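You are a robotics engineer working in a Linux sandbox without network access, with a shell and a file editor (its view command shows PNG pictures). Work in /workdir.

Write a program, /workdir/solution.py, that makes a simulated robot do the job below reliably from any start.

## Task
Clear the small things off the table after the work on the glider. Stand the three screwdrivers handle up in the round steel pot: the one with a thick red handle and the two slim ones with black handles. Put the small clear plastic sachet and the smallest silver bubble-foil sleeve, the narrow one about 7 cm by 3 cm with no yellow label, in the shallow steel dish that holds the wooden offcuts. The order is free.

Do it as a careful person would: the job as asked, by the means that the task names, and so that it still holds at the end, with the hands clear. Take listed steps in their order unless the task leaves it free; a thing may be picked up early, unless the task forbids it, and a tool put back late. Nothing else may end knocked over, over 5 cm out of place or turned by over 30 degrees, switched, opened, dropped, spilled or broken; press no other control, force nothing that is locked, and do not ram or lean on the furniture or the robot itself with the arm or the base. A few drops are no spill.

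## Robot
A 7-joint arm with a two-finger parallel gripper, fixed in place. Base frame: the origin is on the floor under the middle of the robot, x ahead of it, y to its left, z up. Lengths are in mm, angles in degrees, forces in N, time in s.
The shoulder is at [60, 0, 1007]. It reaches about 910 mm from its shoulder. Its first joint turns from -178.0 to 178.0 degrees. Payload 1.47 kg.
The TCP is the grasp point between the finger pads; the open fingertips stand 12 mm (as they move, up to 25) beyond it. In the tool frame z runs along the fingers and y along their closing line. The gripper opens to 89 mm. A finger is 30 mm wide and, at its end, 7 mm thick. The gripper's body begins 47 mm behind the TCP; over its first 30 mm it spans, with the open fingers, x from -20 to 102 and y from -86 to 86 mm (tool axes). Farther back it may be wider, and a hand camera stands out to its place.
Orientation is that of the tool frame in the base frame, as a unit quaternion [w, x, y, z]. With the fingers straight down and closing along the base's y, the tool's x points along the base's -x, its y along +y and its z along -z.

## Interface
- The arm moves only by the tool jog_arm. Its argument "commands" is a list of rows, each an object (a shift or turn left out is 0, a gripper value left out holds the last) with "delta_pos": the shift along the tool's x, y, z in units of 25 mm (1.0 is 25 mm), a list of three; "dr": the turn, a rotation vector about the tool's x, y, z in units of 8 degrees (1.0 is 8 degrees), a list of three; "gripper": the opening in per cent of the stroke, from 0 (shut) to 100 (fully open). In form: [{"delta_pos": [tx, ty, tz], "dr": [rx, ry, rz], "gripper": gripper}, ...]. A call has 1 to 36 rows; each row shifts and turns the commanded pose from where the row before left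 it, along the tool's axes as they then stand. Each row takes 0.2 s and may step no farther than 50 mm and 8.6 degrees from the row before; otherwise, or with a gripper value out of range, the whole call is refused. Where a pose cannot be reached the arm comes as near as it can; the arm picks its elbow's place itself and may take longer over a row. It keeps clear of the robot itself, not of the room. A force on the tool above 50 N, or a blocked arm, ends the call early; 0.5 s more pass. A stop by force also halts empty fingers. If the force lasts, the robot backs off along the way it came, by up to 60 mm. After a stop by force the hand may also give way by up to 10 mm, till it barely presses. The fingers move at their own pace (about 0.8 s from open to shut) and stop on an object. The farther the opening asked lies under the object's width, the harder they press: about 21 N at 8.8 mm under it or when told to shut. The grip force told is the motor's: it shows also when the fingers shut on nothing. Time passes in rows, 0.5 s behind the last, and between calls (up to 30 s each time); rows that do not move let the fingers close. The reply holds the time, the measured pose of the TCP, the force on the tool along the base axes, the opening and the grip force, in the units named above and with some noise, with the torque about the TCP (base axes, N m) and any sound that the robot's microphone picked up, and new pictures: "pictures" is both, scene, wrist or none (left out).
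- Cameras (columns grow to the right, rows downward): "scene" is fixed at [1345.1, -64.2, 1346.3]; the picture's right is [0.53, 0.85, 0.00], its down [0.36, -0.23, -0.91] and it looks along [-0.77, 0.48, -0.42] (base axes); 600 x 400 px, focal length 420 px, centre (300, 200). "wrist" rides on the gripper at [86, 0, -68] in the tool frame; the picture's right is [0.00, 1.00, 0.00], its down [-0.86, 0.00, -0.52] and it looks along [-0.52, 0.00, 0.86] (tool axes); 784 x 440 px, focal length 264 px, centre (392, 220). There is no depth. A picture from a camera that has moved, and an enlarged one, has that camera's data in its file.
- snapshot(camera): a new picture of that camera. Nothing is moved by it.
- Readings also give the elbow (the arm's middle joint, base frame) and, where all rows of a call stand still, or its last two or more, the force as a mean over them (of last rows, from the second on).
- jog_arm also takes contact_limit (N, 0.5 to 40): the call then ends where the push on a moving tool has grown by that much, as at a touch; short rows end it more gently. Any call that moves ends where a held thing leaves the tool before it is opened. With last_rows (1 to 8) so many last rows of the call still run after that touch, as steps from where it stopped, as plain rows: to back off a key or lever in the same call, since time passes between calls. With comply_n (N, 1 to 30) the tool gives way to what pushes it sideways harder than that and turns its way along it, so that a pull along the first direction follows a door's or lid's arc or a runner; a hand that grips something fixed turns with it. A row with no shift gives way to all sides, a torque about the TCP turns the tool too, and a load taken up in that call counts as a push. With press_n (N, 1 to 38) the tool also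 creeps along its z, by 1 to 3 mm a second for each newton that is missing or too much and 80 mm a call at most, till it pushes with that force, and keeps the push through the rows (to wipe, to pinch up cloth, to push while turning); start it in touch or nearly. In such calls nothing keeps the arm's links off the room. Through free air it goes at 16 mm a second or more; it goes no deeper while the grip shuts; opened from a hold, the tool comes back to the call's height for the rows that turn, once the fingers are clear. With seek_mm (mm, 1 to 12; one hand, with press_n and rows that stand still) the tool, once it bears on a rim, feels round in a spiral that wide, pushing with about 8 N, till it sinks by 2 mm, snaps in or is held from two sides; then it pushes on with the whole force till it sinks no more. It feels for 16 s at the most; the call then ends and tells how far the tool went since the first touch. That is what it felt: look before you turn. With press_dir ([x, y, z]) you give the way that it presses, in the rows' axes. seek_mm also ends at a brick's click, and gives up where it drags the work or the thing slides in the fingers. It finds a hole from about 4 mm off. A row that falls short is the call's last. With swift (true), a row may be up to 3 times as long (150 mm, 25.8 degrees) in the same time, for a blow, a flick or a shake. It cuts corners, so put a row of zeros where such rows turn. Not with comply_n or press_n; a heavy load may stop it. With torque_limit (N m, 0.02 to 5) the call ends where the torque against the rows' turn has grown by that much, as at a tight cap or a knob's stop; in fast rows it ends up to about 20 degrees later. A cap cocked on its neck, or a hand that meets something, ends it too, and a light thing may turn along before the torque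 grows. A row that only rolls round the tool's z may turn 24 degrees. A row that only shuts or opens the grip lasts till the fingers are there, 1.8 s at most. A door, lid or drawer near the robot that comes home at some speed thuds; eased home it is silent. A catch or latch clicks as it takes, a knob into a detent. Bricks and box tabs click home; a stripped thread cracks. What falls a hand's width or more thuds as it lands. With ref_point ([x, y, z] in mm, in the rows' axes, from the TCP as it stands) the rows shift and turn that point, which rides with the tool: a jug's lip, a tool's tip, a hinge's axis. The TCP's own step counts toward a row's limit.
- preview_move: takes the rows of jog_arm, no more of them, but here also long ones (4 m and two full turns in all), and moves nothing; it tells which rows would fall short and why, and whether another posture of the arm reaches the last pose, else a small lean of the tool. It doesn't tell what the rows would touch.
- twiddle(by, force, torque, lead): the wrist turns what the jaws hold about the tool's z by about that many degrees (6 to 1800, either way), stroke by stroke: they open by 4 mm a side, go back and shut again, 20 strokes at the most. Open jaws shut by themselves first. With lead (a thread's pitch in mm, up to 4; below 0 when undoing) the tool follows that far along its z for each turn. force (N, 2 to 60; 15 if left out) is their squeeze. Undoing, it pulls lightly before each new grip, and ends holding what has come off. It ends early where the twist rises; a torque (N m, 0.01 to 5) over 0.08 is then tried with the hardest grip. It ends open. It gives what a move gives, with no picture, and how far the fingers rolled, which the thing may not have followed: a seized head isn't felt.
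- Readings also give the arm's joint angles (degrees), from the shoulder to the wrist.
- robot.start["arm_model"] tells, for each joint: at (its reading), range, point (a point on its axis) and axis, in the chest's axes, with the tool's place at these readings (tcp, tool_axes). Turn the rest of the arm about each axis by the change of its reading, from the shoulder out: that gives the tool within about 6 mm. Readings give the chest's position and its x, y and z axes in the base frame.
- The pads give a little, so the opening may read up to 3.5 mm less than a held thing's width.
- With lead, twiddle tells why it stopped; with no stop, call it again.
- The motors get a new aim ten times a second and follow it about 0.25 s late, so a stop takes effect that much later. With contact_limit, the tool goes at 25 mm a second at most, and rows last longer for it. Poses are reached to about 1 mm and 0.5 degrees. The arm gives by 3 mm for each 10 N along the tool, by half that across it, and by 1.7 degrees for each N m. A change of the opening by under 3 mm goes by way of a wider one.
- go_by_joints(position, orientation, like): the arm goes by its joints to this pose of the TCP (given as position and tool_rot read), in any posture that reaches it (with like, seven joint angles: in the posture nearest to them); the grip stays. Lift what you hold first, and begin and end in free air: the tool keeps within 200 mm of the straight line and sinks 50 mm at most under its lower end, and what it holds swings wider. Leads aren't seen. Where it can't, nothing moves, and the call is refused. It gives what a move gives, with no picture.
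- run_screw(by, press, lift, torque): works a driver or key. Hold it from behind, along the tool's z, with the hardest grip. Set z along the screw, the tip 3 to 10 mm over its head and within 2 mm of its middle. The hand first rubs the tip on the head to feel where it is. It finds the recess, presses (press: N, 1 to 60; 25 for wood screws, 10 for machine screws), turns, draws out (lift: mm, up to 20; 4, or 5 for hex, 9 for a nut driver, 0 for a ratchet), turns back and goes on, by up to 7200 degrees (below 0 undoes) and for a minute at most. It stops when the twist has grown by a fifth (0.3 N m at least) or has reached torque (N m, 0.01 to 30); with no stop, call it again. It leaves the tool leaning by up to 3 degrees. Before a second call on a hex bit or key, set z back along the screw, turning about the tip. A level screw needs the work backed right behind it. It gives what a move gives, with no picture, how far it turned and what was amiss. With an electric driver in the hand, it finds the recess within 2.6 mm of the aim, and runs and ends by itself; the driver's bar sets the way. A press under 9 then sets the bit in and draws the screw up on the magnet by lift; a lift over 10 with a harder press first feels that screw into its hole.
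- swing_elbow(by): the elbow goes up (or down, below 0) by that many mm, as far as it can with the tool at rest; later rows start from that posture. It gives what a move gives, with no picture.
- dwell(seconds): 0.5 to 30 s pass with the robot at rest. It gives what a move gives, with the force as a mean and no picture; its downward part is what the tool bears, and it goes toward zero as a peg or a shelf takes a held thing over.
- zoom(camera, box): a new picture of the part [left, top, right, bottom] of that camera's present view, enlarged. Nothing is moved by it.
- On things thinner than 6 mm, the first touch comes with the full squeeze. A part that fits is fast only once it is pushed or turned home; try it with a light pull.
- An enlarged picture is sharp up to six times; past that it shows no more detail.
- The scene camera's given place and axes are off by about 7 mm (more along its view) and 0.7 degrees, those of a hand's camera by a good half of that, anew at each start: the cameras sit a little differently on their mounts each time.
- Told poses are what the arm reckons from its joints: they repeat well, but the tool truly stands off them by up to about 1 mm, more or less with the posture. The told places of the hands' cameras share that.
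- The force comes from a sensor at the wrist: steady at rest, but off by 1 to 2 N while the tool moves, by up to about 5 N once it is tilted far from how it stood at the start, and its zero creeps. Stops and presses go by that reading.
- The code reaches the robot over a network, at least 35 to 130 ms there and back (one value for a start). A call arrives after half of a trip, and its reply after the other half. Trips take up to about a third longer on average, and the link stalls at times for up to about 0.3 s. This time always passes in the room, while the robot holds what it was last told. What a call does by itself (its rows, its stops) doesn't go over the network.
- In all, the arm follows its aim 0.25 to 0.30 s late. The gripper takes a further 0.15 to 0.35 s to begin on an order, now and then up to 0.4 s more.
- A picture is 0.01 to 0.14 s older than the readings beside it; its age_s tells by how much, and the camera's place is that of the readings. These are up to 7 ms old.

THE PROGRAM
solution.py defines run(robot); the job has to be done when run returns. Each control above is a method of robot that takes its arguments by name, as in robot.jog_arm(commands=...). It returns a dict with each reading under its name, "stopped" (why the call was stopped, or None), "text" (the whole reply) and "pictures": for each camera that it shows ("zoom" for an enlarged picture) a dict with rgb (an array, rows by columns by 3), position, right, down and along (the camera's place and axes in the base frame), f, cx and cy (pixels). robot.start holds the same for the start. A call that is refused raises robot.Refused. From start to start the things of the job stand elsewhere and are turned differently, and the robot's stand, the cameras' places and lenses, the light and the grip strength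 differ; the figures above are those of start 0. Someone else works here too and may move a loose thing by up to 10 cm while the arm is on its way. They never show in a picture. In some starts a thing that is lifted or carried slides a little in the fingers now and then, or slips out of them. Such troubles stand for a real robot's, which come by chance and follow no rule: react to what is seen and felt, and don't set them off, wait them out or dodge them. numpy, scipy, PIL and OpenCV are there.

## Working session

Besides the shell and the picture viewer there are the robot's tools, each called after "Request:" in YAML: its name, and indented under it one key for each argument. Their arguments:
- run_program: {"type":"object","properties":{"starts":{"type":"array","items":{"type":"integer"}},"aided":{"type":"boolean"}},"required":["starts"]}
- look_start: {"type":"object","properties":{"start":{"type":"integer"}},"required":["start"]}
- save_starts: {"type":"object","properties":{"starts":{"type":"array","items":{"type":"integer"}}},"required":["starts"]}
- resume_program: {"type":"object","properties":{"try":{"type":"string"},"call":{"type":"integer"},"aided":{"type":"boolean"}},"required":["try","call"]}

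Start 0 reads:
time: 0.0
position: [305.4, 96.4, 1173.9]
tool_rot: [0.001, -0.001, 1.0, 0.001]
force: [0.0, 0.0, 0.0]
moment: [0.0, 0.0, 0.0]
opening: 88.9
grip_force: 0.1
joint angles: [65.0, -42.1, -22.8, 113.7, -15.6, 105.5, -136.6]
elbow: [11.0, -154.0, 1257.2]
chest position: [0.2, -0.1, 1007.0]
chest axes: [[1.0, 0.0004, 0.0], [-0.0004, 1.0, 0.0], [0.0, 0.0, 1.0]]
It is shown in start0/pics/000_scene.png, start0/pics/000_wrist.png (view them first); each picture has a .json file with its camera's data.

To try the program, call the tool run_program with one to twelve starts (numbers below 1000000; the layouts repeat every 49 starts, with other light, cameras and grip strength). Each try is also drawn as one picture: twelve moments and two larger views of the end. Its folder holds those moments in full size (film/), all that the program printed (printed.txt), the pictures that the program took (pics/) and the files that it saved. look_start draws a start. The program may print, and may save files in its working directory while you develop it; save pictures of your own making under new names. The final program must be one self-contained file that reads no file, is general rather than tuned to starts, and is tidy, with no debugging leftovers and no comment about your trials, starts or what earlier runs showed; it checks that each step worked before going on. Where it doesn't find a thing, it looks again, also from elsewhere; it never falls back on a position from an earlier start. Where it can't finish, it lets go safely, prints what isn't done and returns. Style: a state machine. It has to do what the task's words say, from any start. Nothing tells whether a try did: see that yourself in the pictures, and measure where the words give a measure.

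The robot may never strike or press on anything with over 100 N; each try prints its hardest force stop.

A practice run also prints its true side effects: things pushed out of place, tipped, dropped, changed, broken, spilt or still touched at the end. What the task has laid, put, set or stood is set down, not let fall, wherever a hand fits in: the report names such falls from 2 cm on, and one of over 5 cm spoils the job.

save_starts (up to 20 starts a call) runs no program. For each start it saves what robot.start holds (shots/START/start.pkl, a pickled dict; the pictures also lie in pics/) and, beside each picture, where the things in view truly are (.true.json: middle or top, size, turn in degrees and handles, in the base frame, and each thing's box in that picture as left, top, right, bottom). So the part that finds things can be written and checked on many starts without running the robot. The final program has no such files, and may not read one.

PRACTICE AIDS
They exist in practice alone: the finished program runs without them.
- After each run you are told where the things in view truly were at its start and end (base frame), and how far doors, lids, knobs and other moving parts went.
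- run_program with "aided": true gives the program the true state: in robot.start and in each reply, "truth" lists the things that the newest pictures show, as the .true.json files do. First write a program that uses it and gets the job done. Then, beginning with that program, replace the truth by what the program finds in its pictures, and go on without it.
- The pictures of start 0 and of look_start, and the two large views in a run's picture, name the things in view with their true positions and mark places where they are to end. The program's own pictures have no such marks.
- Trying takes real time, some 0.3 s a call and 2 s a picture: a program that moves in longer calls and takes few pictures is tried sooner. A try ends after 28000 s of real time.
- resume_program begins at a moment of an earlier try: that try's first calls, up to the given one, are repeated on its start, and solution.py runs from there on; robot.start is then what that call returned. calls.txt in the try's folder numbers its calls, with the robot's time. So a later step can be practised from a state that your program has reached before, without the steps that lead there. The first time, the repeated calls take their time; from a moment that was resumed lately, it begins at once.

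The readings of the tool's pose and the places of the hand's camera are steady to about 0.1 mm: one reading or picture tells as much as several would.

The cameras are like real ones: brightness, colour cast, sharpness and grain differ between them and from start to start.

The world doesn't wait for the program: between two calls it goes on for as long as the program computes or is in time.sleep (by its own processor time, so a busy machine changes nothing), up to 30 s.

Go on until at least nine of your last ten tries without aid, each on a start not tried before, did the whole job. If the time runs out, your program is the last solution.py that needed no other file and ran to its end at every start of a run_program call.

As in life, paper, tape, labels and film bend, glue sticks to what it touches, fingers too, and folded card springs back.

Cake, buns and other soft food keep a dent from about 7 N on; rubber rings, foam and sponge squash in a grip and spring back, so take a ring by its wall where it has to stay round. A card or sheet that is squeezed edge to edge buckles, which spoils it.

```bash
cd /workdir; ls -laR . | head -50; cat start0/pics/*.json; nproc; free -g; python3 -c "import cv2, scipy, numpy; print(cv2.__version__, scipy.__version__, numpy.__version__)"; pip list 2>/dev/null
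```

```text
.:
total 16
drwxr-xr-x  4 agent agent 4096 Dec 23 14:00 .
drwxr-xr-x 22 root  root  4096 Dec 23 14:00 ..
drwxr-xr-x  2 agent agent 4096 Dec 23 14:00 pics
drwxr-xr-x  3 agent agent 4096 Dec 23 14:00 start0

./pics:
total 8
drwxr-xr-x 2 agent agent 4096 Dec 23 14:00 .
drwxr-xr-x 4 agent agent 4096 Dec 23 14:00 ..

./start0:
total 12
drwxr-xr-x 3 agent agent 4096 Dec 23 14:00 .
drwxr-xr-x 4 agent agent 4096 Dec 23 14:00 ..
drwxr-xr-x 2 agent agent 4096 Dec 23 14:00 pics

./start0/pics:
total 816
drwxr-xr-x 2 agent agent   4096 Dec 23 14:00 .
drwxr-xr-x 3 agent agent   4096 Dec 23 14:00 ..
-rw-r--r-- 1 agent agent    196 Jan  1  1970 000_scene.json
-rw-r--r-- 1 agent agent 384269 Jan  1  1970 000_scene.png
-rw-r--r-- 1 agent agent    193 Jan  1  1970 000_wrist.json
-rw-r--r-- 1 agent agent 433008 Jan  1  1970 000_wrist.png
{"position": [1345.1, -64.2, 1346.3], "right": [0.5344, 0.8452, 0.0], "down": [0.3582, -0.2265, -0.9058], "along": [-0.7656, 0.4841, -0.4237], "f": 419.6, "cx": 300.0, "cy": 200.0, "age_s": 0.099}{"position": [219.0, 95.8, 1241.2], "right": [-0.0005, 1.0, 0.0013], "down": [0.8561, -0.0002, 0.5169], "along": [0.5169, 0.0014, -0.8561], "f": 264.5, "cx": 392.0, "cy": 220.0, "age_s": 0.028}2
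               total        used        free      shared  buff/cache   available
Mem:               3           0           3           0           0           3
Swap:              0           0           0
4.12.0 1.16.1 2.3.5
```

View /workdir/start0/pics/000_scene.png

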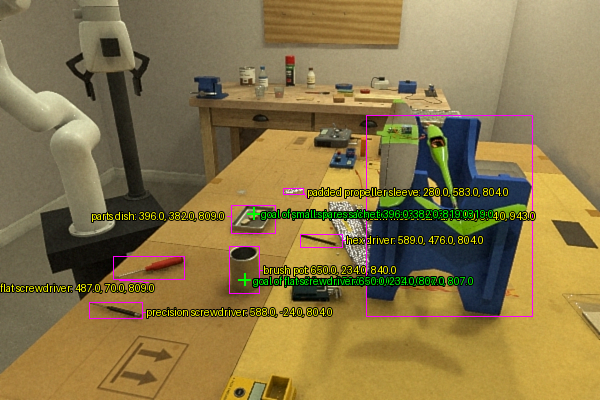

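View /workdir/start0/pics/000_wrist.png

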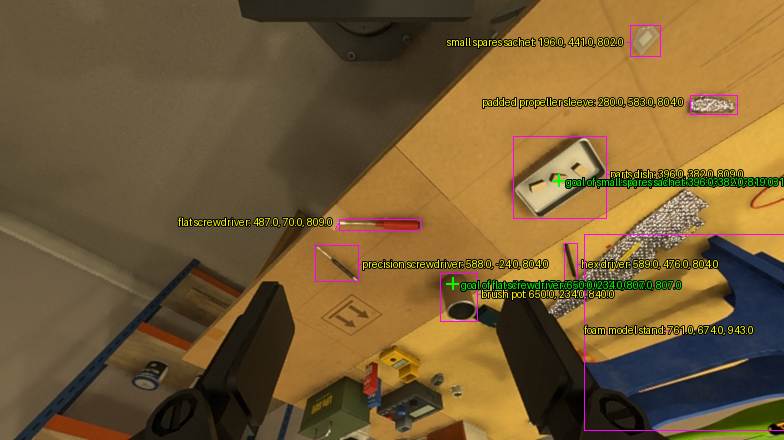

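Request:
save_starts:
  starts: [0,1,2,3,4,5,6,7,8,9,10,11,12,13,14,15,16,17,18,19]

```text
shots/0: start.pkl, pics/000_scene.true.json, pics/000_wrist.true.json
shots/1: start.pkl, pics/000_scene.true.json, pics/000_wrist.true.json
shots/2: start.pkl, pics/000_scene.true.json, pics/000_wrist.true.json
shots/3: start.pkl, pics/000_scene.true.json, pics/000_wrist.true.json
shots/4: start.pkl, pics/000_scene.true.json, pics/000_wrist.true.json
shots/5: start.pkl, pics/000_scene.true.json, pics/000_wrist.true.json
shots/6: start.pkl, pics/000_scene.true.json, pics/000_wrist.true.json
shots/7: start.pkl, pics/000_scene.true.json, pics/000_wrist.true.json
shots/8: start.pkl, pics/000_scene.true.json, pics/000_wrist.true.json
shots/9: start.pkl, pics/000_scene.true.json, pics/000_wrist.true.json
shots/10: start.pkl, pics/000_scene.true.json, pics/000_wrist.true.json
shots/11: start.pkl, pics/000_scene.true.json, pics/000_wrist.true.json
shots/12: start.pkl, pics/000_scene.true.json, pics/000_wrist.true.json
shots/13: start.pkl, pics/000_scene.true.json, pics/000_wrist.true.json
shots/14: start.pkl, pics/000_scene.true.json, pics/000_wrist.true.json
shots/15: start.pkl, pics/000_scene.true.json, pics/000_wrist.true.json
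shots/16: start.pkl, pics/000_scene.true.json, pics/000_wrist.true.json
shots/17: start.pkl, pics/000_scene.true.json, pics/000_wrist.true.json
shots/18: start.pkl, pics/000_scene.true.json, pics/000_wrist.true.json
shots/19: start.pkl, pics/000_scene.true.json, pics/000_wrist.true.json
```

```bash
cd /workdir; mkdir -p dev; cat > dev/tab.py <<'E'
import pickle,json,glob,sys,os
import numpy as np
S=sorted(int(s) for s in os.listdir('shots'))
for s in S:
    d=pickle.load(open(f'shots/{s}/start.pkl','rb'))
    T={}
    for c in ('scene','wrist'):
        for t in json.load(open(f'shots/{s}/pics/000_{c}.true.json'))['things']:
            T.setdefault(t['name'],t).setdefault('in',[])
            if 'box' in t: T[t['name']]['in'].append(c[0])
    print(s,d['position'],d['tool_rot'],d['chest position'],d['pictures']['scene']['position'],d['pictures']['wrist']['f'])
    for n in sorted(T):
        t=T[n]; print('    ',n[:14].ljust(14),[int(x) for x in t['centre']],[int(x) for x in t['size']],t['yaw'],t['tilt'],t['foot_top_z'],''.join(t['in']))
E
python3 dev/tab.py | head -75
python3 -c "
import cv2,numpy as np
for k in range(0,20,6):
    ims=[cv2.imread(f'shots/{s}/pics/000_wrist.png') for s in range(k,min(20,k+6))]
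    while len(ims)<6: ims.append(ims[0]*0)
    cv2.imwrite(f'dev/m{k}.png',np.vstack([np.hstack(ims[i:i+2]) for i in (0,2,4)]))
ims=[cv2.imread(f'shots/{s}/pics/000_scene.png') for s in range(9)]
cv2.imwrite(f'dev/s0.png',np.vstack([np.hstack(ims[i:i+3]) for i in (0,3,6)]))
"; python3 -c "
import pkgutil
print(sorted(m.name for m in pkgutil.iter_modules() if 'site-packages' in str(m.module_finder)))"
```

```text
0 [305.4, 96.4, 1173.9] [0.001, -0.001, 1.0, 0.001] [0.2, -0.1, 1007.0] [1345.1  -64.2 1346.3] 264.5
     brush pot      [650, 234, 840] [60, 60, 80] 22.0 0 [800.0, 880.0] sw
     flat screwdriv [487, 70, 809] [155, 18, 18] 88.0 0 [800.0, 818.0] sw
     foam model sta [761, 674, 943] [489, 260, 286] -45.0 0 [800.0, 1086.0] sw
     hex driver     [589, 476, 804] [115, 9, 8] -151.0 0 [800.0, 808.0] sw
     padded propell [280, 583, 804] [73, 32, 9] 69.0 0 [800.0, 809.0] sw
     parts dish     [396, 382, 809] [130, 90, 18] -45.0 0 [800.0, 818.0] sw
     precision scre [588, -24, 804] [125, 8, 8] 39.0 0 [800.0, 808.0] sw
     small spares s [196, 441, 802] [35, 36, 4] -86.0 0 [800.0, 804.0] w
1 [302.1, 105.2, 1175.7] [0.0, -0.001, 1.0, 0.001] [-0.0, 0.1, 1007.0] [ 687.6 -627.5 1317.1] 264.5
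     balsa offcut   [373, 315, 810] [24, 14, 12] -65.0 0 [804.0, 816.0] ssww
     brush pot      [617, 135, 840] [60, 60, 80] -115.0 0 [800.0, 880.0] sw
     flat screwdriv [457, 6, 809] [155, 18, 18] -101.0 0 [800.0, 818.0] sw
     foam model sta [726, 638, 943] [489, 260, 286] -45.0 0 [800.0, 1086.0] sw
     hex driver     [554, 441, 804] [115, 9, 8] -151.0 0 [800.0, 808.0] sw
     padded propell [244, 546, 804] [73, 32, 9] 111.0 0 [800.0, 809.0] sw
     parts dish     [360, 347, 809] [130, 90, 18] -45.0 0 [800.0, 818.0] sw
     precision scre [701, -24, 804] [125, 8, 8] -171.0 0 [800.0, 808.0] sw
     small spares s [167, 386, 802] [35, 36, 4] -136.0 0 [800.0, 804.0] sw
2 [384.9, 70.8, 1199.1] [0.0, 0.0, 1.0, 0.001] [0.0, -0.1, 1006.7] [  224.8 -1037.3  1395.2] 264.5
     balsa offcut   [460, 25, 810] [24, 14, 12] -170.0 0 [804.0, 816.0] ssswww
     brush pot      [536, -282, 840] [60, 60, 80] 4.0 0 [800.0, 880.0] sw
     flat screwdriv [377, -329, 809] [155, 18, 18] 35.0 0 [800.0, 818.0] sw
     foam model sta [915, -63, 943] [489, 260, 286] -90.0 0 [800.0, 1086.0] sw
     hex driver     [654, -80, 804] [115, 9, 8] 164.0 0 [800.0, 808.0] sw
     padded propell [458, 176, 804] [73, 32, 9] -54.0 0 [800.0, 809.0] sw
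     parts dish     [450, -10, 809] [130, 90, 18] -90.0 0 [800.0, 818.0] sw
['OpenGL', 'PIL', 'absl', 'etils', 'fsspec', 'glfw', 'importlib_resources', 'mujoco', 'numpy', 'scipy', 'typing_extensions', 'zipp']Traceback (most recent call last):
  File "/workdir/dev/tab.py", line 13, in <module>
    t=T[n]; print('    ',n[:14].ljust(14),[int(x) for x in t['centre']],[int(x) for x in t['size']],t['yaw'],t['tilt'],t['foot_top_z'],''.join(t['in']))
                                                                                         ~^^^^^^^^
KeyError: 'size'
```

View /workdir/dev/m0.png

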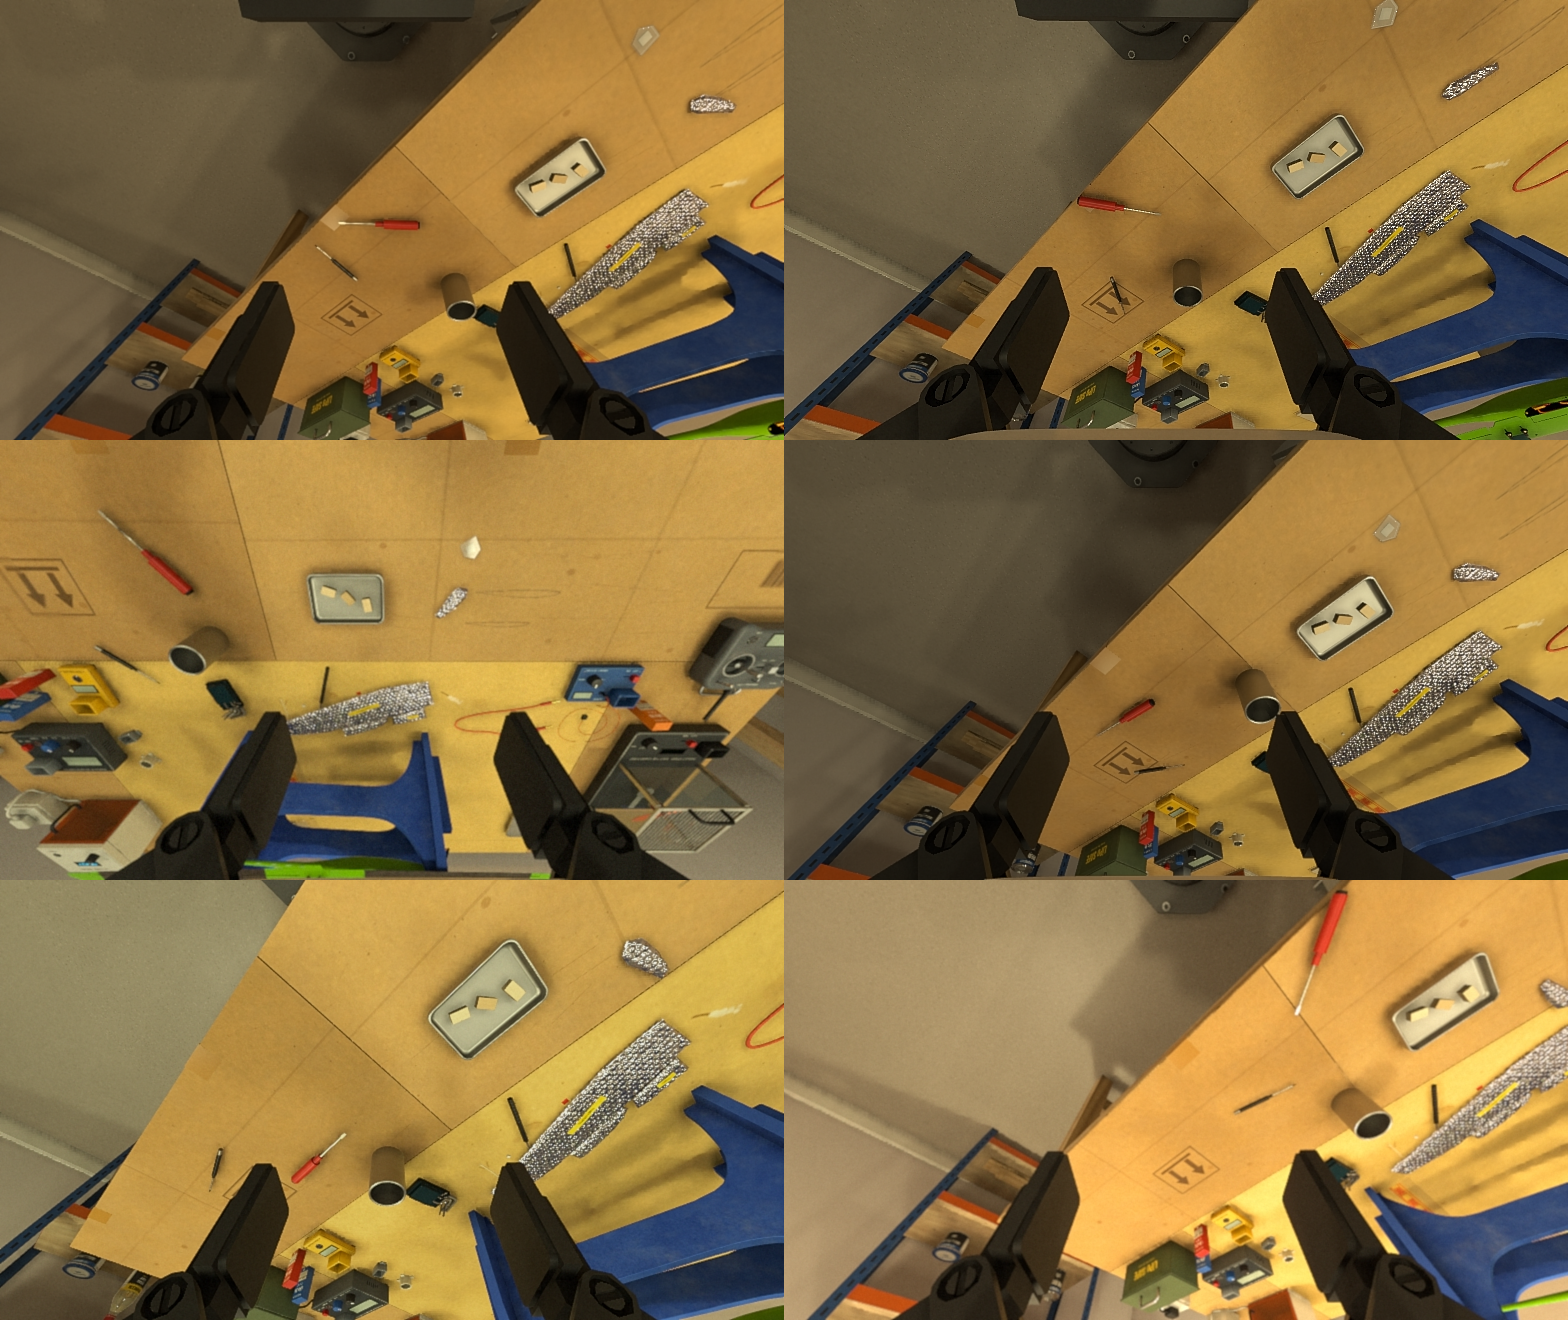

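View /workdir/dev/s0.png

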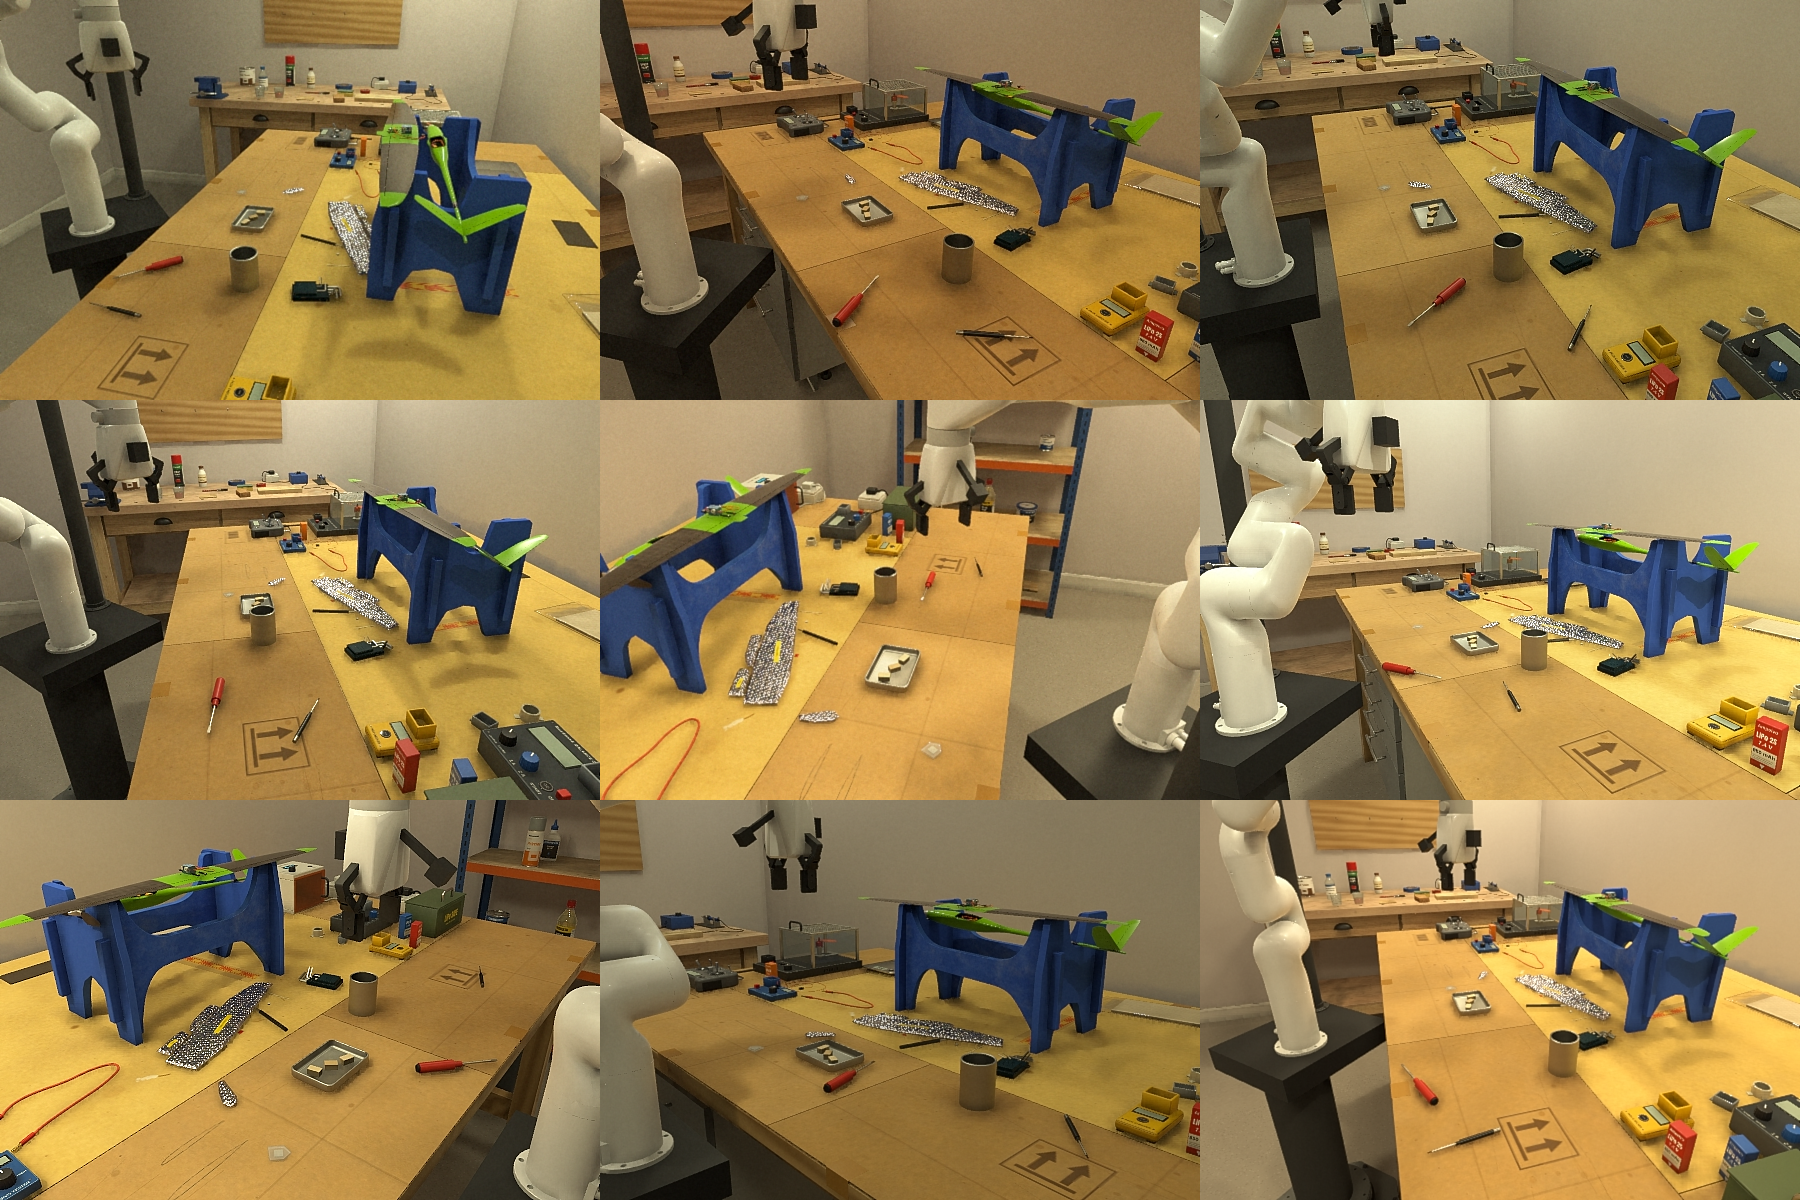

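Request:
save_starts:
  starts: [20,21,22,23,24,25,26,27,28,29,30,31,32,33,34,35]

```text
shots/20: start.pkl, pics/000_scene.true.json, pics/000_wrist.true.json
shots/21: start.pkl, pics/000_scene.true.json, pics/000_wrist.true.json
shots/22: start.pkl, pics/000_scene.true.json, pics/000_wrist.true.json
shots/23: start.pkl, pics/000_scene.true.json, pics/000_wrist.true.json
shots/24: start.pkl, pics/000_scene.true.json, pics/000_wrist.true.json
shots/25: start.pkl, pics/000_scene.true.json, pics/000_wrist.true.json
shots/26: start.pkl, pics/000_scene.true.json, pics/000_wrist.true.json
shots/27: start.pkl, pics/000_scene.true.json, pics/000_wrist.true.json
shots/28: start.pkl, pics/000_scene.true.json, pics/000_wrist.true.json
shots/29: start.pkl, pics/000_scene.true.json, pics/000_wrist.true.json
shots/30: start.pkl, pics/000_scene.true.json, pics/000_wrist.true.json
shots/31: start.pkl, pics/000_scene.true.json, pics/000_wrist.true.json
shots/32: start.pkl, pics/000_scene.true.json, pics/000_wrist.true.json
shots/33: start.pkl, pics/000_scene.true.json, pics/000_wrist.true.json
shots/34: start.pkl, pics/000_scene.true.json, pics/000_wrist.true.json
shots/35: start.pkl, pics/000_scene.true.json, pics/000_wrist.true.json
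```

```bash
cd /workdir; cat shots/2/pics/000_wrist.true.json; echo; cat > dev/tab.py <<'E'
import pickle,json,glob,sys,os
import numpy as np
def load(s):
    d=pickle.load(open(f'/workdir/shots/{s}/start.pkl','rb'))
    T={}
    for c in ('scene','wrist'):
        for t in json.load(open(f'/workdir/shots/{s}/pics/000_{c}.true.json'))['things']:
            T.setdefault(t['name'],t).setdefault('in',[])
            if 'box' in t: T[t['name']]['in'].append(c[0])
    return d,T
if __name__=='__main__':
  S=sorted(int(s) for s in os.listdir('shots'))
  names=set()
  for s in S:
    d,T=load(s)
    names|=set(T)
    st=T['foam model stand']; a=np.radians(st['yaw']+90); R=np.array([[np.cos(a),np.sin(a)],[-np.sin(a),np.cos(a)]])
    f=lambda p:(R@(np.array(p[:2])-st['centre'][:2])).round().astype(int).tolist()
    o=f"{s} yaw{st['yaw']+90:.0f} rob{f([60,0])} z{st['foot_top_z'][0]:.0f} ch{d['chest position'][2]:.0f}"
    for n in ['brush pot','parts dish','flat screwdriver','hex driver','precision screwdriver','padded propeller sleeve','small spares sachet']:
        if n in T:
            t=T[n]; o+=f" {n[:4]}{f(t['centre'])}{(t.get('yaw',0)-st['yaw']-90+180)%360-180:.0f} r{np.hypot(t['centre'][0]-60,t['centre'][1]):.0f}"
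        else: o+=f' {n[:4]}?'
    print(o.replace(', ',','))
  print(names)
E
python3 dev/tab.py
```

```text
{"time_s": 0.0, "things": [{"name": "hex driver", "centre": [654.0, -80.0, 804.0], "size": [115.0, 9.0, 8.0], "yaw": 164.0, "tilt": 0, "foot_top_z": [800.0, 808.0], "box": [319, 226, 330, 268]}, {"name": "brush pot", "centre": [536.0, -282.0, 840.0], "size": [60.0, 60.0, 80.0], "yaw": 4.0, "tilt": 0, "foot_top_z": [800.0, 880.0], "box": [168, 186, 230, 235]}, {"name": "foam model stand", "centre": [915.0, -63.0, 943.0], "size": [489.0, 260.0, 286.0], "yaw": -90.0, "tilt": 0, "foot_top_z": [800.0, 1086.0], "box": [199, 290, 453, 432]}, {"name": "precision screwdriver", "centre": [595.0, -476.0, 804.0], "size": [125.0, 8.0, 8.0], "yaw": -137.0, "tilt": 0, "foot_top_z": [800.0, 808.0], "box": [94, 205, 160, 244]}, {"name": "flat screwdriver", "centre": [377.0, -329.0, 809.0], "size": [155.0, 18.0, 18.0], "yaw": 35.0, "tilt": 0, "foot_top_z": [800.0, 818.0], "box": [98, 70, 194, 156]}, {"name": "padded propeller sleeve", "centre": [458.0, 176.0, 804.0], "size": [73.0, 32.0, 9.0], "yaw": -54.0, "tilt": 0, "foot_top_z": [800.0, 809.0], "box": [435, 147, 468, 179]}, {"name": "parts dish", "centre": [450.0, -10.0, 809.0], "size": [130.0, 90.0, 18.0], "yaw": -90.0, "tilt": 0, "foot_top_z": [800.0, 818.0], "box": [306, 132, 384, 184]}, {"name": "small spares sachet", "centre": [364.0, 198.0, 802.0], "size": [35.0, 36.0, 4.0], "yaw": 68.0, "tilt": 0, "foot_top_z": [800.0, 804.0], "box": [460, 95, 481, 119]}, {"name": "balsa offcut", "centre": [460.0, 25.0, 810.0], "size": [24.0, 14.0, 12.0], "yaw": -170.0, "tilt": 0, "foot_top_z": [804.0, 816.0], "box": [362, 157, 373, 172]}, {"name": "balsa offcut", "centre": [448.0, -8.0, 810.0], "size": [24.0, 14.0, 12.0], "yaw": -140.0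, "tilt": 0, "foot_top_z": [804.0, 816.0], "box": [340, 150, 356, 166]}, {"name": "balsa offcut", "centre": [436.0, -41.0, 810.0], "size": [24.0, 14.0, 12.0], "yaw": -110.0, "tilt": 0, "foot_top_z": [804.0, 816.0], "box": [321, 145, 337, 158]}, {"name": "port aileron", "centre": [801.0, 109.0, 1086.0], "moves": "turns", "axis": [-0.02, -1.0, 0.0], "pivot": [811.0, 304.0, 1087.0], "now": 0.0, "shut_open": [-18.0, 18.0], "box": [319, 429, 541, 437]}]}
0 yaw45 rob[-972,19] z800 ch1007 brus[-390,-233]-23 r635 part[-465,52]-90 r509 flat[-621,-233]43 r433 hex [-262,-18]164 r712 prec[-616,-371]-6 r529 padd[-404,276]24 r623 smal[-564,235]-131 r461
1 yaw45 rob[-922,20] z800 ch1007 brus[-433,-279]-160 r573 part[-465,53]-90 r459 flat[-637,-257]-146 r397 hex [-261,-18]164 r662 prec[-486,-450]144 r641 padd[-406,276]66 r576 smal[-573,217]179 r401
2 yaw0 rob[-855,63] z800 ch1007 brus[-379,-219]4 r553 part[-465,53]-90 r390 flat[-538,-266]35 r457 hex [-261,-17]164 r599 prec[-320,-413]-137 r716 padd[-457,239]-54 r435 smal[-551,261]68 r363
3 yaw45 rob[-972,70] z800 ch1007 brus[-462,-129]132 r547 part[-465,53]-90 r508 flat[-578,-367]82 r589 hex [-261,-18]164 r717 prec[-414,-435]-122 r753 padd[-387,231]24 r607 smal[-544,164]54 r438
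4 yaw45 rob[-972,19] z800 ch1007 brus[-361,-233]126 r661 part[-465,52]-90 r509 flat[-456,-313]-89 r614 hex [-262,-18]164 r712 prec[-573,-482]107 r641 padd[-369,218]5 r635 smal[-585,243]-81 r447
5 yaw45 rob[-972,19] z800 ch1007 brus[-395,-132]-141 r597 part[-465,52]-90 r509 flat[-658,-52]127 r322 hex [-262,-18]164 r712 prec[-515,-241]-104 r526 padd[-351,190]-176 r644 smal?
6 yaw0 rob[-855,12] z800 ch1007 brus[-389,-176]-36 r502 part[-465,52]-90 r392 flat[-644,-91]48 r235 hex [-261,-18]164 r595 prec[-530,-510]114 r615 padd[-373,221]-45 r525 smal[-527,276]-98 r421
7 yaw0 rob[-855,63] z800 ch1007 brus[-404,-282]106 r568 part[-465,53]-90 r390 flat[-493,-55]-164 r381 hex [-261,-17]164 r599 prec[-388,-458]44 r700 padd[-395,185]-56 r476 smal[-547,206]142 r340
8 yaw45 rob[-922,69] z800 ch1007 brus[-354,-318]-116 r688 part[-465,52]-90 r458 flat[-653,-286]-71 r445 hex [-261,-18]164 r667 prec[-596,-465]8 r626 padd[-372,273]-137 r587 smal[-495,194]-116 r445
9 yaw45 rob[-923,-30] z800 ch1007 brus[-364,-296]-97 r619 part[-465,52]-90 r465 flat[-585,-288]-11 r425 hex [-262,-18]164 r661 prec[-400,-375]179 r626 padd[-376,259]-152 r618 smal[-554,232]-54 r452
10 yaw45 rob[-972,-30] z800 ch1007 brus[-419,-368]-160 r648 part[-465,52]-90 r514 flat[-605,-208]65 r408 hex [-261,-18]164 r711 prec[-338,-252]-118 r672 padd[-368,252]8 r667 smal[-522,236]-146 r523
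11 yaw45 rob[-922,20] z800 ch1007 brus[-373,-233]-100 r604 part[-465,53]-90 r459 flat[-562,-412]-87 r562 hex [-261,-18]164 r662 prec[-590,-116]154 r359 padd[-374,286]117 r609 smal[-593,269]-166 r413
12 yaw45 rob[-923,-30] z800 ch1007 brus[-389,-280]-34 r589 part[-465,52]-90 r465 flat[-543,-232]13 r430 hex [-262,-18]164 r661 prec[-650,-343]92 r415 padd[-439,258]11 r563 smal?
13 yaw0 rob[-855,62] z800 ch1007 brus[-352,-225]-165 r579 part[-465,52]-90 r390 flat[-630,-356]-10 r475 hex [-261,-18]164 r599 prec[-622,-224]-113 r369 padd[-379,250]74 r512 smal[-542,280]88 r381
14 yaw45 rob[-922,-30] z800 ch1007 brus[-391,-159]81 r547 part[-465,53]-90 r465 flat[-524,-112]69 r407 hex [-261,-18]164 r661 prec[-561,-275]75 r437 padd[-412,233]173 r573 smal[-573,208]-68 r422
15 yaw45 rob[-922,20] z800 ch1007 brus[-424,-342]-39 r616 part[-465,52]-90 r459 flat[-655,-136]-32 r309 hex [-261,-18]164 r662 prec[-606,-288]-60 r441 padd[-436,198]4 r518 smal?
16 yaw45 rob[-972,21] z800 ch1007 brus[-348,-194]-69 r660 part[-465,53]-90 r509 flat[-622,-25]-67 r354 hex [-262,-17]164 r712 prec[-493,-359]90 r611 padd[-387,276]93 r638 smal[-545,237]171 r479
17 yaw45 rob[-922,20] z800 ch1007 brus[-397,-148]21 r551 part[-465,53]-90 r459 flat[-612,47]-98 r311 hex [-261,-18]164 r662 prec[-546,-310]71 r500 padd[-363,127]-121 r569 smal[-498,180]-66 r453
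18 yaw0 rob[-855,63] z800 ch1007 brus[-387,-211]-8 r542 part[-465,53]-90 r390 flat[-615,-96]103 r288 hex [-261,-17]164 r599 prec[-311,-416]24 r725 padd[-463,197]-59 r414 smal[-682,146]174 r192
19 yaw45 rob[-922,69] z800 ch1007 brus[-426,-164]-84 r548 part[-465,52]-90 r458 flat[-553,-332]28 r545 hex [-261,-18]164 r667 prec[-359,-356]-161 r706 padd[-378,243]127 r571 smal[-583,181]-34 r357
20 yaw45 rob[-922,20] z800 ch1007 brus[-437,-165]140 r519 part[-465,53]-90 r459 flat[-583,-156]105 r382 hex [-261,-18]164 r662 prec[-578,-331]130 r491 padd[-405,170]-106 r538 smal[-578,100]142 r354
21 yaw45 rob[-972,-30] z800 ch1007 brus[-448,-168]-48 r542 part[-465,52]-90 r514 flat[-686,-371]103 r445 hex [-261,-18]164 r711 prec[-522,-273]166 r512 padd[-365,160]-61 r636 smal[-497,291]-81 r573
22 yaw45 rob[-972,19] z800 ch1007 brus[-416,-184]112 r592 part[-465,52]-90 r509 flat[-647,-269]-63 r435 hex [-262,-18]164 r712 prec[-525,-346]148 r577 padd[-388,288]43 r643 smal[-543,181]30 r459
23 yaw0 rob[-855,13] z800 ch1007 brus[-422,-107]99 r449 part[-465,53]-90 r392 flat[-603,-206]169 r334 hex [-261,-17]164 r595 prec[-554,-331]-137 r457 padd[-439,288]139 r499 smal[-560,208]101 r354
24 yaw45 rob[-922,69] z800 ch1007 brus[-453,-197]58 r540 part[-465,52]-90 r458 flat[-559,-317]-122 r530 hex [-261,-18]164 r667 prec[-477,-421]-105 r662 padd[-406,246]53 r546 smal[-564,217]31 r388
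25 yaw45 rob[-922,20] z800 ch1007 brus[-349,-180]-157 r606 part[-465,53]-90 r459 flat[-602,-62]-32 r330 hex [-261,-18]164 r662 prec[-313,-377]127 r727 padd[-454,233]-169 r515 smal[-680,147]-20 r273
26 yaw45 rob[-972,70] z800 ch1007 brus[-357,-196]-124 r670 part[-465,52]-90 r507 flat[-643,-23]150 r342 hex [-261,-18]164 r717 prec[-559,-393]-62 r621 padd[-448,269]-54 r560 smal[-604,228]-72 r401
27 yaw45 rob[-922,69] z800 ch1007 brus[-351,-220]129 r640 part[-465,52]-90 r458 flat[-646,-41]39 r297 hex [-261,-18]164 r667 prec[-554,-296]93 r518 padd[-359,189]0 r576 smal[-600,248]-70 r368
28 yaw45 rob[-922,20] z800 ch1007 brus[-390,-378]-23 r665 part[-465,53]-90 r459 flat[-397,-239]-21 r585 hex [-261,-18]164 r662 prec[-574,-304]141 r475 padd[-428,216]2 r532 smal[-532,204]-6 r431
29 yaw0 rob[-855,113] z800 ch1007 brus[-378,-161]141 r550 part[-465,53]-90 r395 flat[-546,-148]106 r404 hex [-262,-17]164 r607 prec[-604,-114]94 r338 padd[-377,236]-157 r494 smal[-594,127]168 r261
30 yaw45 rob[-923,-30] z800 ch1007 brus[-383,-247]42 r582 part[-465,52]-90 r465 flat[-595,47]-82 r337 hex [-262,-18]164 r661 prec[-328,-362]57 r681 padd[-359,254]-99 r632 smal[-520,196]-112 r462
31 yaw45 rob[-972,19] z800 ch1007 brus[-398,-299]73 r656 part[-465,52]-90 r509 flat[-605,-376]-85 r539 hex [-262,-18]164 r712 prec[-365,-403]-38 r740 padd[-387,197]-52 r612 smal?
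32 yaw0 rob[-855,63] z800 ch1007 brus[-407,-129]120 r487 part[-465,53]-90 r390 flat[-618,-192]-151 r348 hex [-261,-17]164 r599 prec[-329,-296]-100 r637 padd[-417,217]-86 r464 smal[-658,167]23 r223
33 yaw45 rob[-972,19] z800 ch1007 brus[-404,-302]43 r653 part[-465,52]-90 r509 flat[-666,-107]90 r331 hex [-262,-18]164 r712 prec[-680,-268]-107 r410 padd[-349,109]79 r629 smal[-578,182]41 r427
34 yaw45 rob[-922,-30] z800 ch1007 brus[-347,-118]-74 r582 part[-465,53]-90 r465 flat[-495,-69]174 r429 hex [-261,-18]164 r661 prec[-542,-448]55 r566 padd[-429,181]46 r537 smal[-675,135]-113 r297
35 yaw45 rob[-922,20] z800 ch1007 brus[-383,-299]164 r627 part[-465,53]-90 r459 flat[-616,-230]-71 r395 hex [-261,-18]164 r662 prec[-511,-331]-160 r541 padd[-385,225]-8 r575 smal?
{'hex driver', 'starboard aileron', 'precision screwdriver', 'starboard pushrod', 'port pushrod', 'padded propeller sleeve', 'flat screwdriver', 'port aileron', 'balsa offcut', 'carbon glider wing', 'parts dish', 'hex key holder', 'foam model stand', 'brush pot', 'small spares sachet', 'port servo lead'}
```

```bash
cd /workdir; cat > dev/base.py <<'E'
import numpy as np, cv2, pickle, time
from scipy.spatial.transform import Rotation as Rot
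def pose(r):
    w,x,y,z=r['tool_rot']
    return np.array(r['position'],float), Rot.from_quat([x,y,z,w]).as_matrix()
def rows_to(p0,R0,p1,R1,step=40,turn=8,grip=None):
    rv=Rot.from_matrix(R0.T@R1).as_rotvec()
    n=max(1,int(np.ceil(max(np.linalg.norm(p1-p0)/step,np.degrees(np.linalg.norm(rv))/turn))))
    out=[]
    for i in range(n):
        R=R0@Rot.from_rotvec(rv*i/n).as_matrix()
        row={'delta_pos':(R.T@(p1-p0)/n/25).tolist(),'dr':(np.degrees(rv)/n/8).tolist()}
        if grip is not None: row['gripper']=grip
        out.append(row)
    return out
def down(yaw,tilt=0):
    R=np.array([[-1.,0,0],[0,1,0],[0,0,-1]])
    return Rot.from_euler('z',yaw,degrees=True).as_matrix()@R@Rot.from_euler('y',tilt,degrees=True).as_matrix()
class A:
    def __init__(s,robot): s.robot=robot; s.r=robot.start; s.log=[]
    def go(s,p,R=None,step=40,grip=None,**k):
        p0,R0=pose(s.r)
        if R is None: R=R0
        rows=rows_to(p0,R0,np.array(p,float),R,step=step,grip=grip)
        for i in range(0,len(rows),36):
            s.r=s.robot.jog_arm(commands=rows[i:i+36],**k)
        q,Q=pose(s.r)
        print('go',np.round(p,1),'err',np.round(q-p,1),np.round(np.degrees(Rot.from_matrix(R.T@Q).as_rotvec()),2),s.r['stopped'],s.r['joint angles'],s.r['force'],s.r['opening'],s.r['time'])
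        return s.r
    def snap(s,cam='wrist'):
        r=s.robot.snapshot(camera=cam); s.log.append(dict(r,at=s.r['position'],rot=s.r['tool_rot'])); return r
    def zoom(s,box,cam='wrist'):
        r=s.robot.zoom(camera=cam,box=box); s.log.append(dict(r,at=s.r['position'],rot=s.r['tool_rot'])); return r
E
cat dev/base.py > solution.py; cat >> solution.py <<'E'
def run(robot):
    a=A(robot)
    print(robot.start['truth'])
    tr=robot.start['truth']
    if isinstance(tr,dict): tr=tr.get('things',tr)
    T={t['name']:t for t in tr}
    first=True
    for n in ['precision screwdriver','flat screwdriver','brush pot','hex driver','parts dish','padded propeller sleeve','small spares sachet']:
        c=np.array(T[n]['centre']); yaw=np.degrees(np.arctan2(c[1],c[0]-60))
        R=down(yaw,0)
        d=R@np.array([-0.26,0,0.966])
        cam=c-d*240
        p=cam-R@np.array([86,0,-68])
        a.go(p,R)
        r=a.snap()
        if first: print({k:v for k,v in r.items() if k not in('pictures','truth')})
        r=a.zoom([392-110,150-70,392+110,150+70])
        if first: print({k:v for k,v in r.items() if k not in('pictures','truth')}, {k:{x:(y if x!='rgb' else y.shape) for x,y in v.items()} for k,v in r['pictures'].items()})
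        first=False
    p0,R0=pose(a.r)
    for tgt,R in [([400,0,900],down(0)),([900,0,830],down(0)),([400,0,900],down(170)),([400,0,900],down(-140)),([150,0,830],down(0))]:
        r=robot.preview_move(commands=rows_to(p0,R0,np.array(tgt,float),R,step=100,turn=20))
        print({k:v for k,v in r.items() if k not in('pictures','truth')})
    a.go([330,80,860],down(0),grip=0)
    for g in (0,10,20,30,40,50,60,80,100):
        a.go([330,80,832],down(0),grip=g)
        a.r=robot.jog_arm(commands=[{'gripper':g}])
        a.go([330,80,805],down(0),step=1,contact_limit=3)
        print(g,a.r['text'] if g==0 else a.r['position'])
        if g in(0,30): a.snap()
    a.go([330,80,900],down(0))
    pickle.dump(a.log,open('log.pkl','wb'))
E
```

```text
(no output)
```

Request:
run_program:
  starts: [2]
  aided: true

```text
start 2: the program ran to its end; ended at 66 s after 57 calls; force stops 0; side effects: none; picture: runs/003_start2/film.png
truly, at the start (base frame, mm): hex driver middle [654.0, -80.0, 804.0], turned 164.0 degrees; brush pot middle [536.0, -282.0, 840.0], turned 4.0 degrees; foam model stand middle [915.0, -63.0, 943.0], turned -90.0 degrees; precision screwdriver middle [595.0, -476.0, 804.0], turned -137.0 degrees; flat screwdriver middle [377.0, -329.0, 809.0], turned 35.0 degrees; padded propeller sleeve middle [458.0, 176.0, 804.0], turned -54.0 degrees; parts dish middle [450.0, -10.0, 809.0], turned -90.0 degrees; small spares sachet middle [364.0, 198.0, 802.0], turned 68.0 degrees; balsa offcut middle [460.0, 25.0, 810.0], turned -170.0 degrees; balsa offcut middle [448.0, -8.0, 810.0], turned -140.0 degrees; balsa offcut middle [436.0, -41.0, 810.0], turned -110.0 degrees; port aileron middle [801.0, 109.0, 1086.0], turned to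 0.0 degrees (shut -18.0, open 18.0)
truly, at the end (base frame, mm): hex driver middle [654.0, -80.0, 804.0], turned 164.0 degrees; brush pot middle [536.0, -282.0, 840.0], turned 4.0 degrees; foam model stand middle [915.0, -63.0, 943.0], turned -90.0 degrees; precision screwdriver middle [595.0, -476.0, 804.0], turned -137.0 degrees; flat screwdriver middle [377.0, -329.0, 809.0], turned 35.0 degrees; padded propeller sleeve middle [458.0, 176.0, 804.0], turned -54.0 degrees; parts dish middle [450.0, -10.0, 809.0], turned -90.0 degrees; small spares sachet middle [364.0, 198.0, 802.0], turned 68.0 degrees; balsa offcut middle [460.0, 25.0, 810.0], turned -170.0 degrees; balsa offcut middle [448.0, -8.0, 810.0], turned -140.0 degrees; balsa offcut middle [436.0, -41.0, 810.0], turned -110.0 degrees; padded wing sleeve middle [716.0, -24.0, 806.0], turned -90.0 degrees; padded tail sleeve middle [735.0, 112.0, 805.0], turned -90.0 degrees
truly, parts that move: port aileron turns from -18 (shut) to 18 (open) degrees: 0 at the start, 0 to 0 on the way, 0 at the end; checker test button slides from 0 (shut) to 2 (open) mm: -0 at the start, -0 to -0 on the way, -0 at the end; starboard aileron turns from -18 (shut) to 18 (open) degrees: 5.5 at the start, 5.5 to 5.5 on the way, 5.5 at the end; servo tester knob turns from -70 (shut) to 70 (open) degrees: 0 at the start, 0 to 0 on the way, 0 at the end
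 as far along as the tool got [85.5, -65.2, -73.0, 159.3, -65.7, 72.6, -115.2] [-0.2, -0.6, 0.7] 26.9 37.0
30 [330.5, 79.7, 825.4]
go [330  80 832] err [-0.3  0.2  0.2] [-0.11  0.34  0.11] None [85.3, -65.4, -71.7, 158.7, -63.9, 73.6, -115.8] [0.0, -0.1, 0.1] 36.0 38.4
go [330  80 805] err [-0.3  0.  20. ] [-0.11  0.34  0.  ] stopped in row 9: the force on the tool changed by as much as was asked; the commanded pose now lies on the row's line, as far along as the tool got [85.5, -64.9, -73.2, 159.1, -65.2, 72.4, -115.5] [0.1, 0.0, 0.6] 36.0 41.7
40 [329.7, 80.0, 825.0]
go [330  80 832] err [ 0.   0.  -0.1] [ 0.11 -0.23  0.  ] None [85.0, -65.1, -71.5, 159.1, -64.2, 73.2, -115.6] [0.2, -0.1, 0.1] 44.9 43.0
go [330  80 805] err [ 0.  0. 19.] [ 0.11 -0.11  0.  ] stopped in row 11: the force on the tool changed by as much as was asked; the commanded pose now lies on the row's line, as far along as the tool got [85.4, -64.5, -73.2, 159.4, -65.6, 71.9, -115.3] [-0.3, -0.1, 0.8] 44.9 46.5
50 [330.0, 80.0, 824.0]
go [330  80 832] err [-0.3  0.1  0.2] [ 0.11 -0.11  0.  ] None [84.9, -64.8, -71.3, 159.1, -63.9, 72.9, -115.7] [-0.1, -0.1, -0.1] 52.9 47.9
go [330  80 805] err [-0.2  0.5 17.9] [ 0.11 -0.11  0.  ] stopped in row 12: the force on the tool changed by as much as was asked; the commanded pose now lies on the row's line, as far along as the tool got [85.4, -64.0, -73.5, 159.4, -65.6, 71.3, -115.3] [-0.2, -0.4, 1.1] 52.9 51.9
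60 [329.8, 80.5, 822.9]
go [330  80 832] err [-0.1 -0.8 -0.1] [ 0.11 -0.11  0.  ] None [84.6, -64.5, -71.3, 159.1, -63.8, 72.6, -116.1] [-0.1, 0.0, 0.1] 70.7 53.2
go [330  80 805] err [ 0.5 -0.6 13.6] [ 0.11 -0.11  0.  ] stopped in row 15: the force on the tool changed by as much as was asked; the commanded pose now lies on the row's line, as far along as the tool got [85.3, -63.5, -74.4, 159.6, -66.2, 70.5, -115.5] [0.1, -0.4, 0.6] 70.7 57.5
80 [330.5, 79.4, 818.6]
go [330  80 832] err [-0.1  0.4  0.3] [-0.34  0.23  0.  ] None [84.6, -64.2, -71.4, 158.9, -63.2, 72.2, -116.4] [-0.2, 0.0, 0.1] 88.7 58.8
go [330  80 805] err [0.1 0.3 7.4] [ 0.   -0.23  0.  ] stopped in row 22: the force on the tool changed by as much as was asked; the commanded pose now lies on the row's line, as far along as the tool got [85.6, -62.5, -75.7, 160.0, -67.2, 68.8, -115.1] [0.4, -0.2, 0.5] 88.7 64.6
100 [330.1, 80.3, 812.4]
go [330  80 900] err [-0.3  0.4  0.7] [0.11 0.   0.  ] None [83.2, -66.1, -57.7, 154.1, -51.4, 81.5, -118.7] [-0.2, -0.3, 0.2] 88.7 65.8
```

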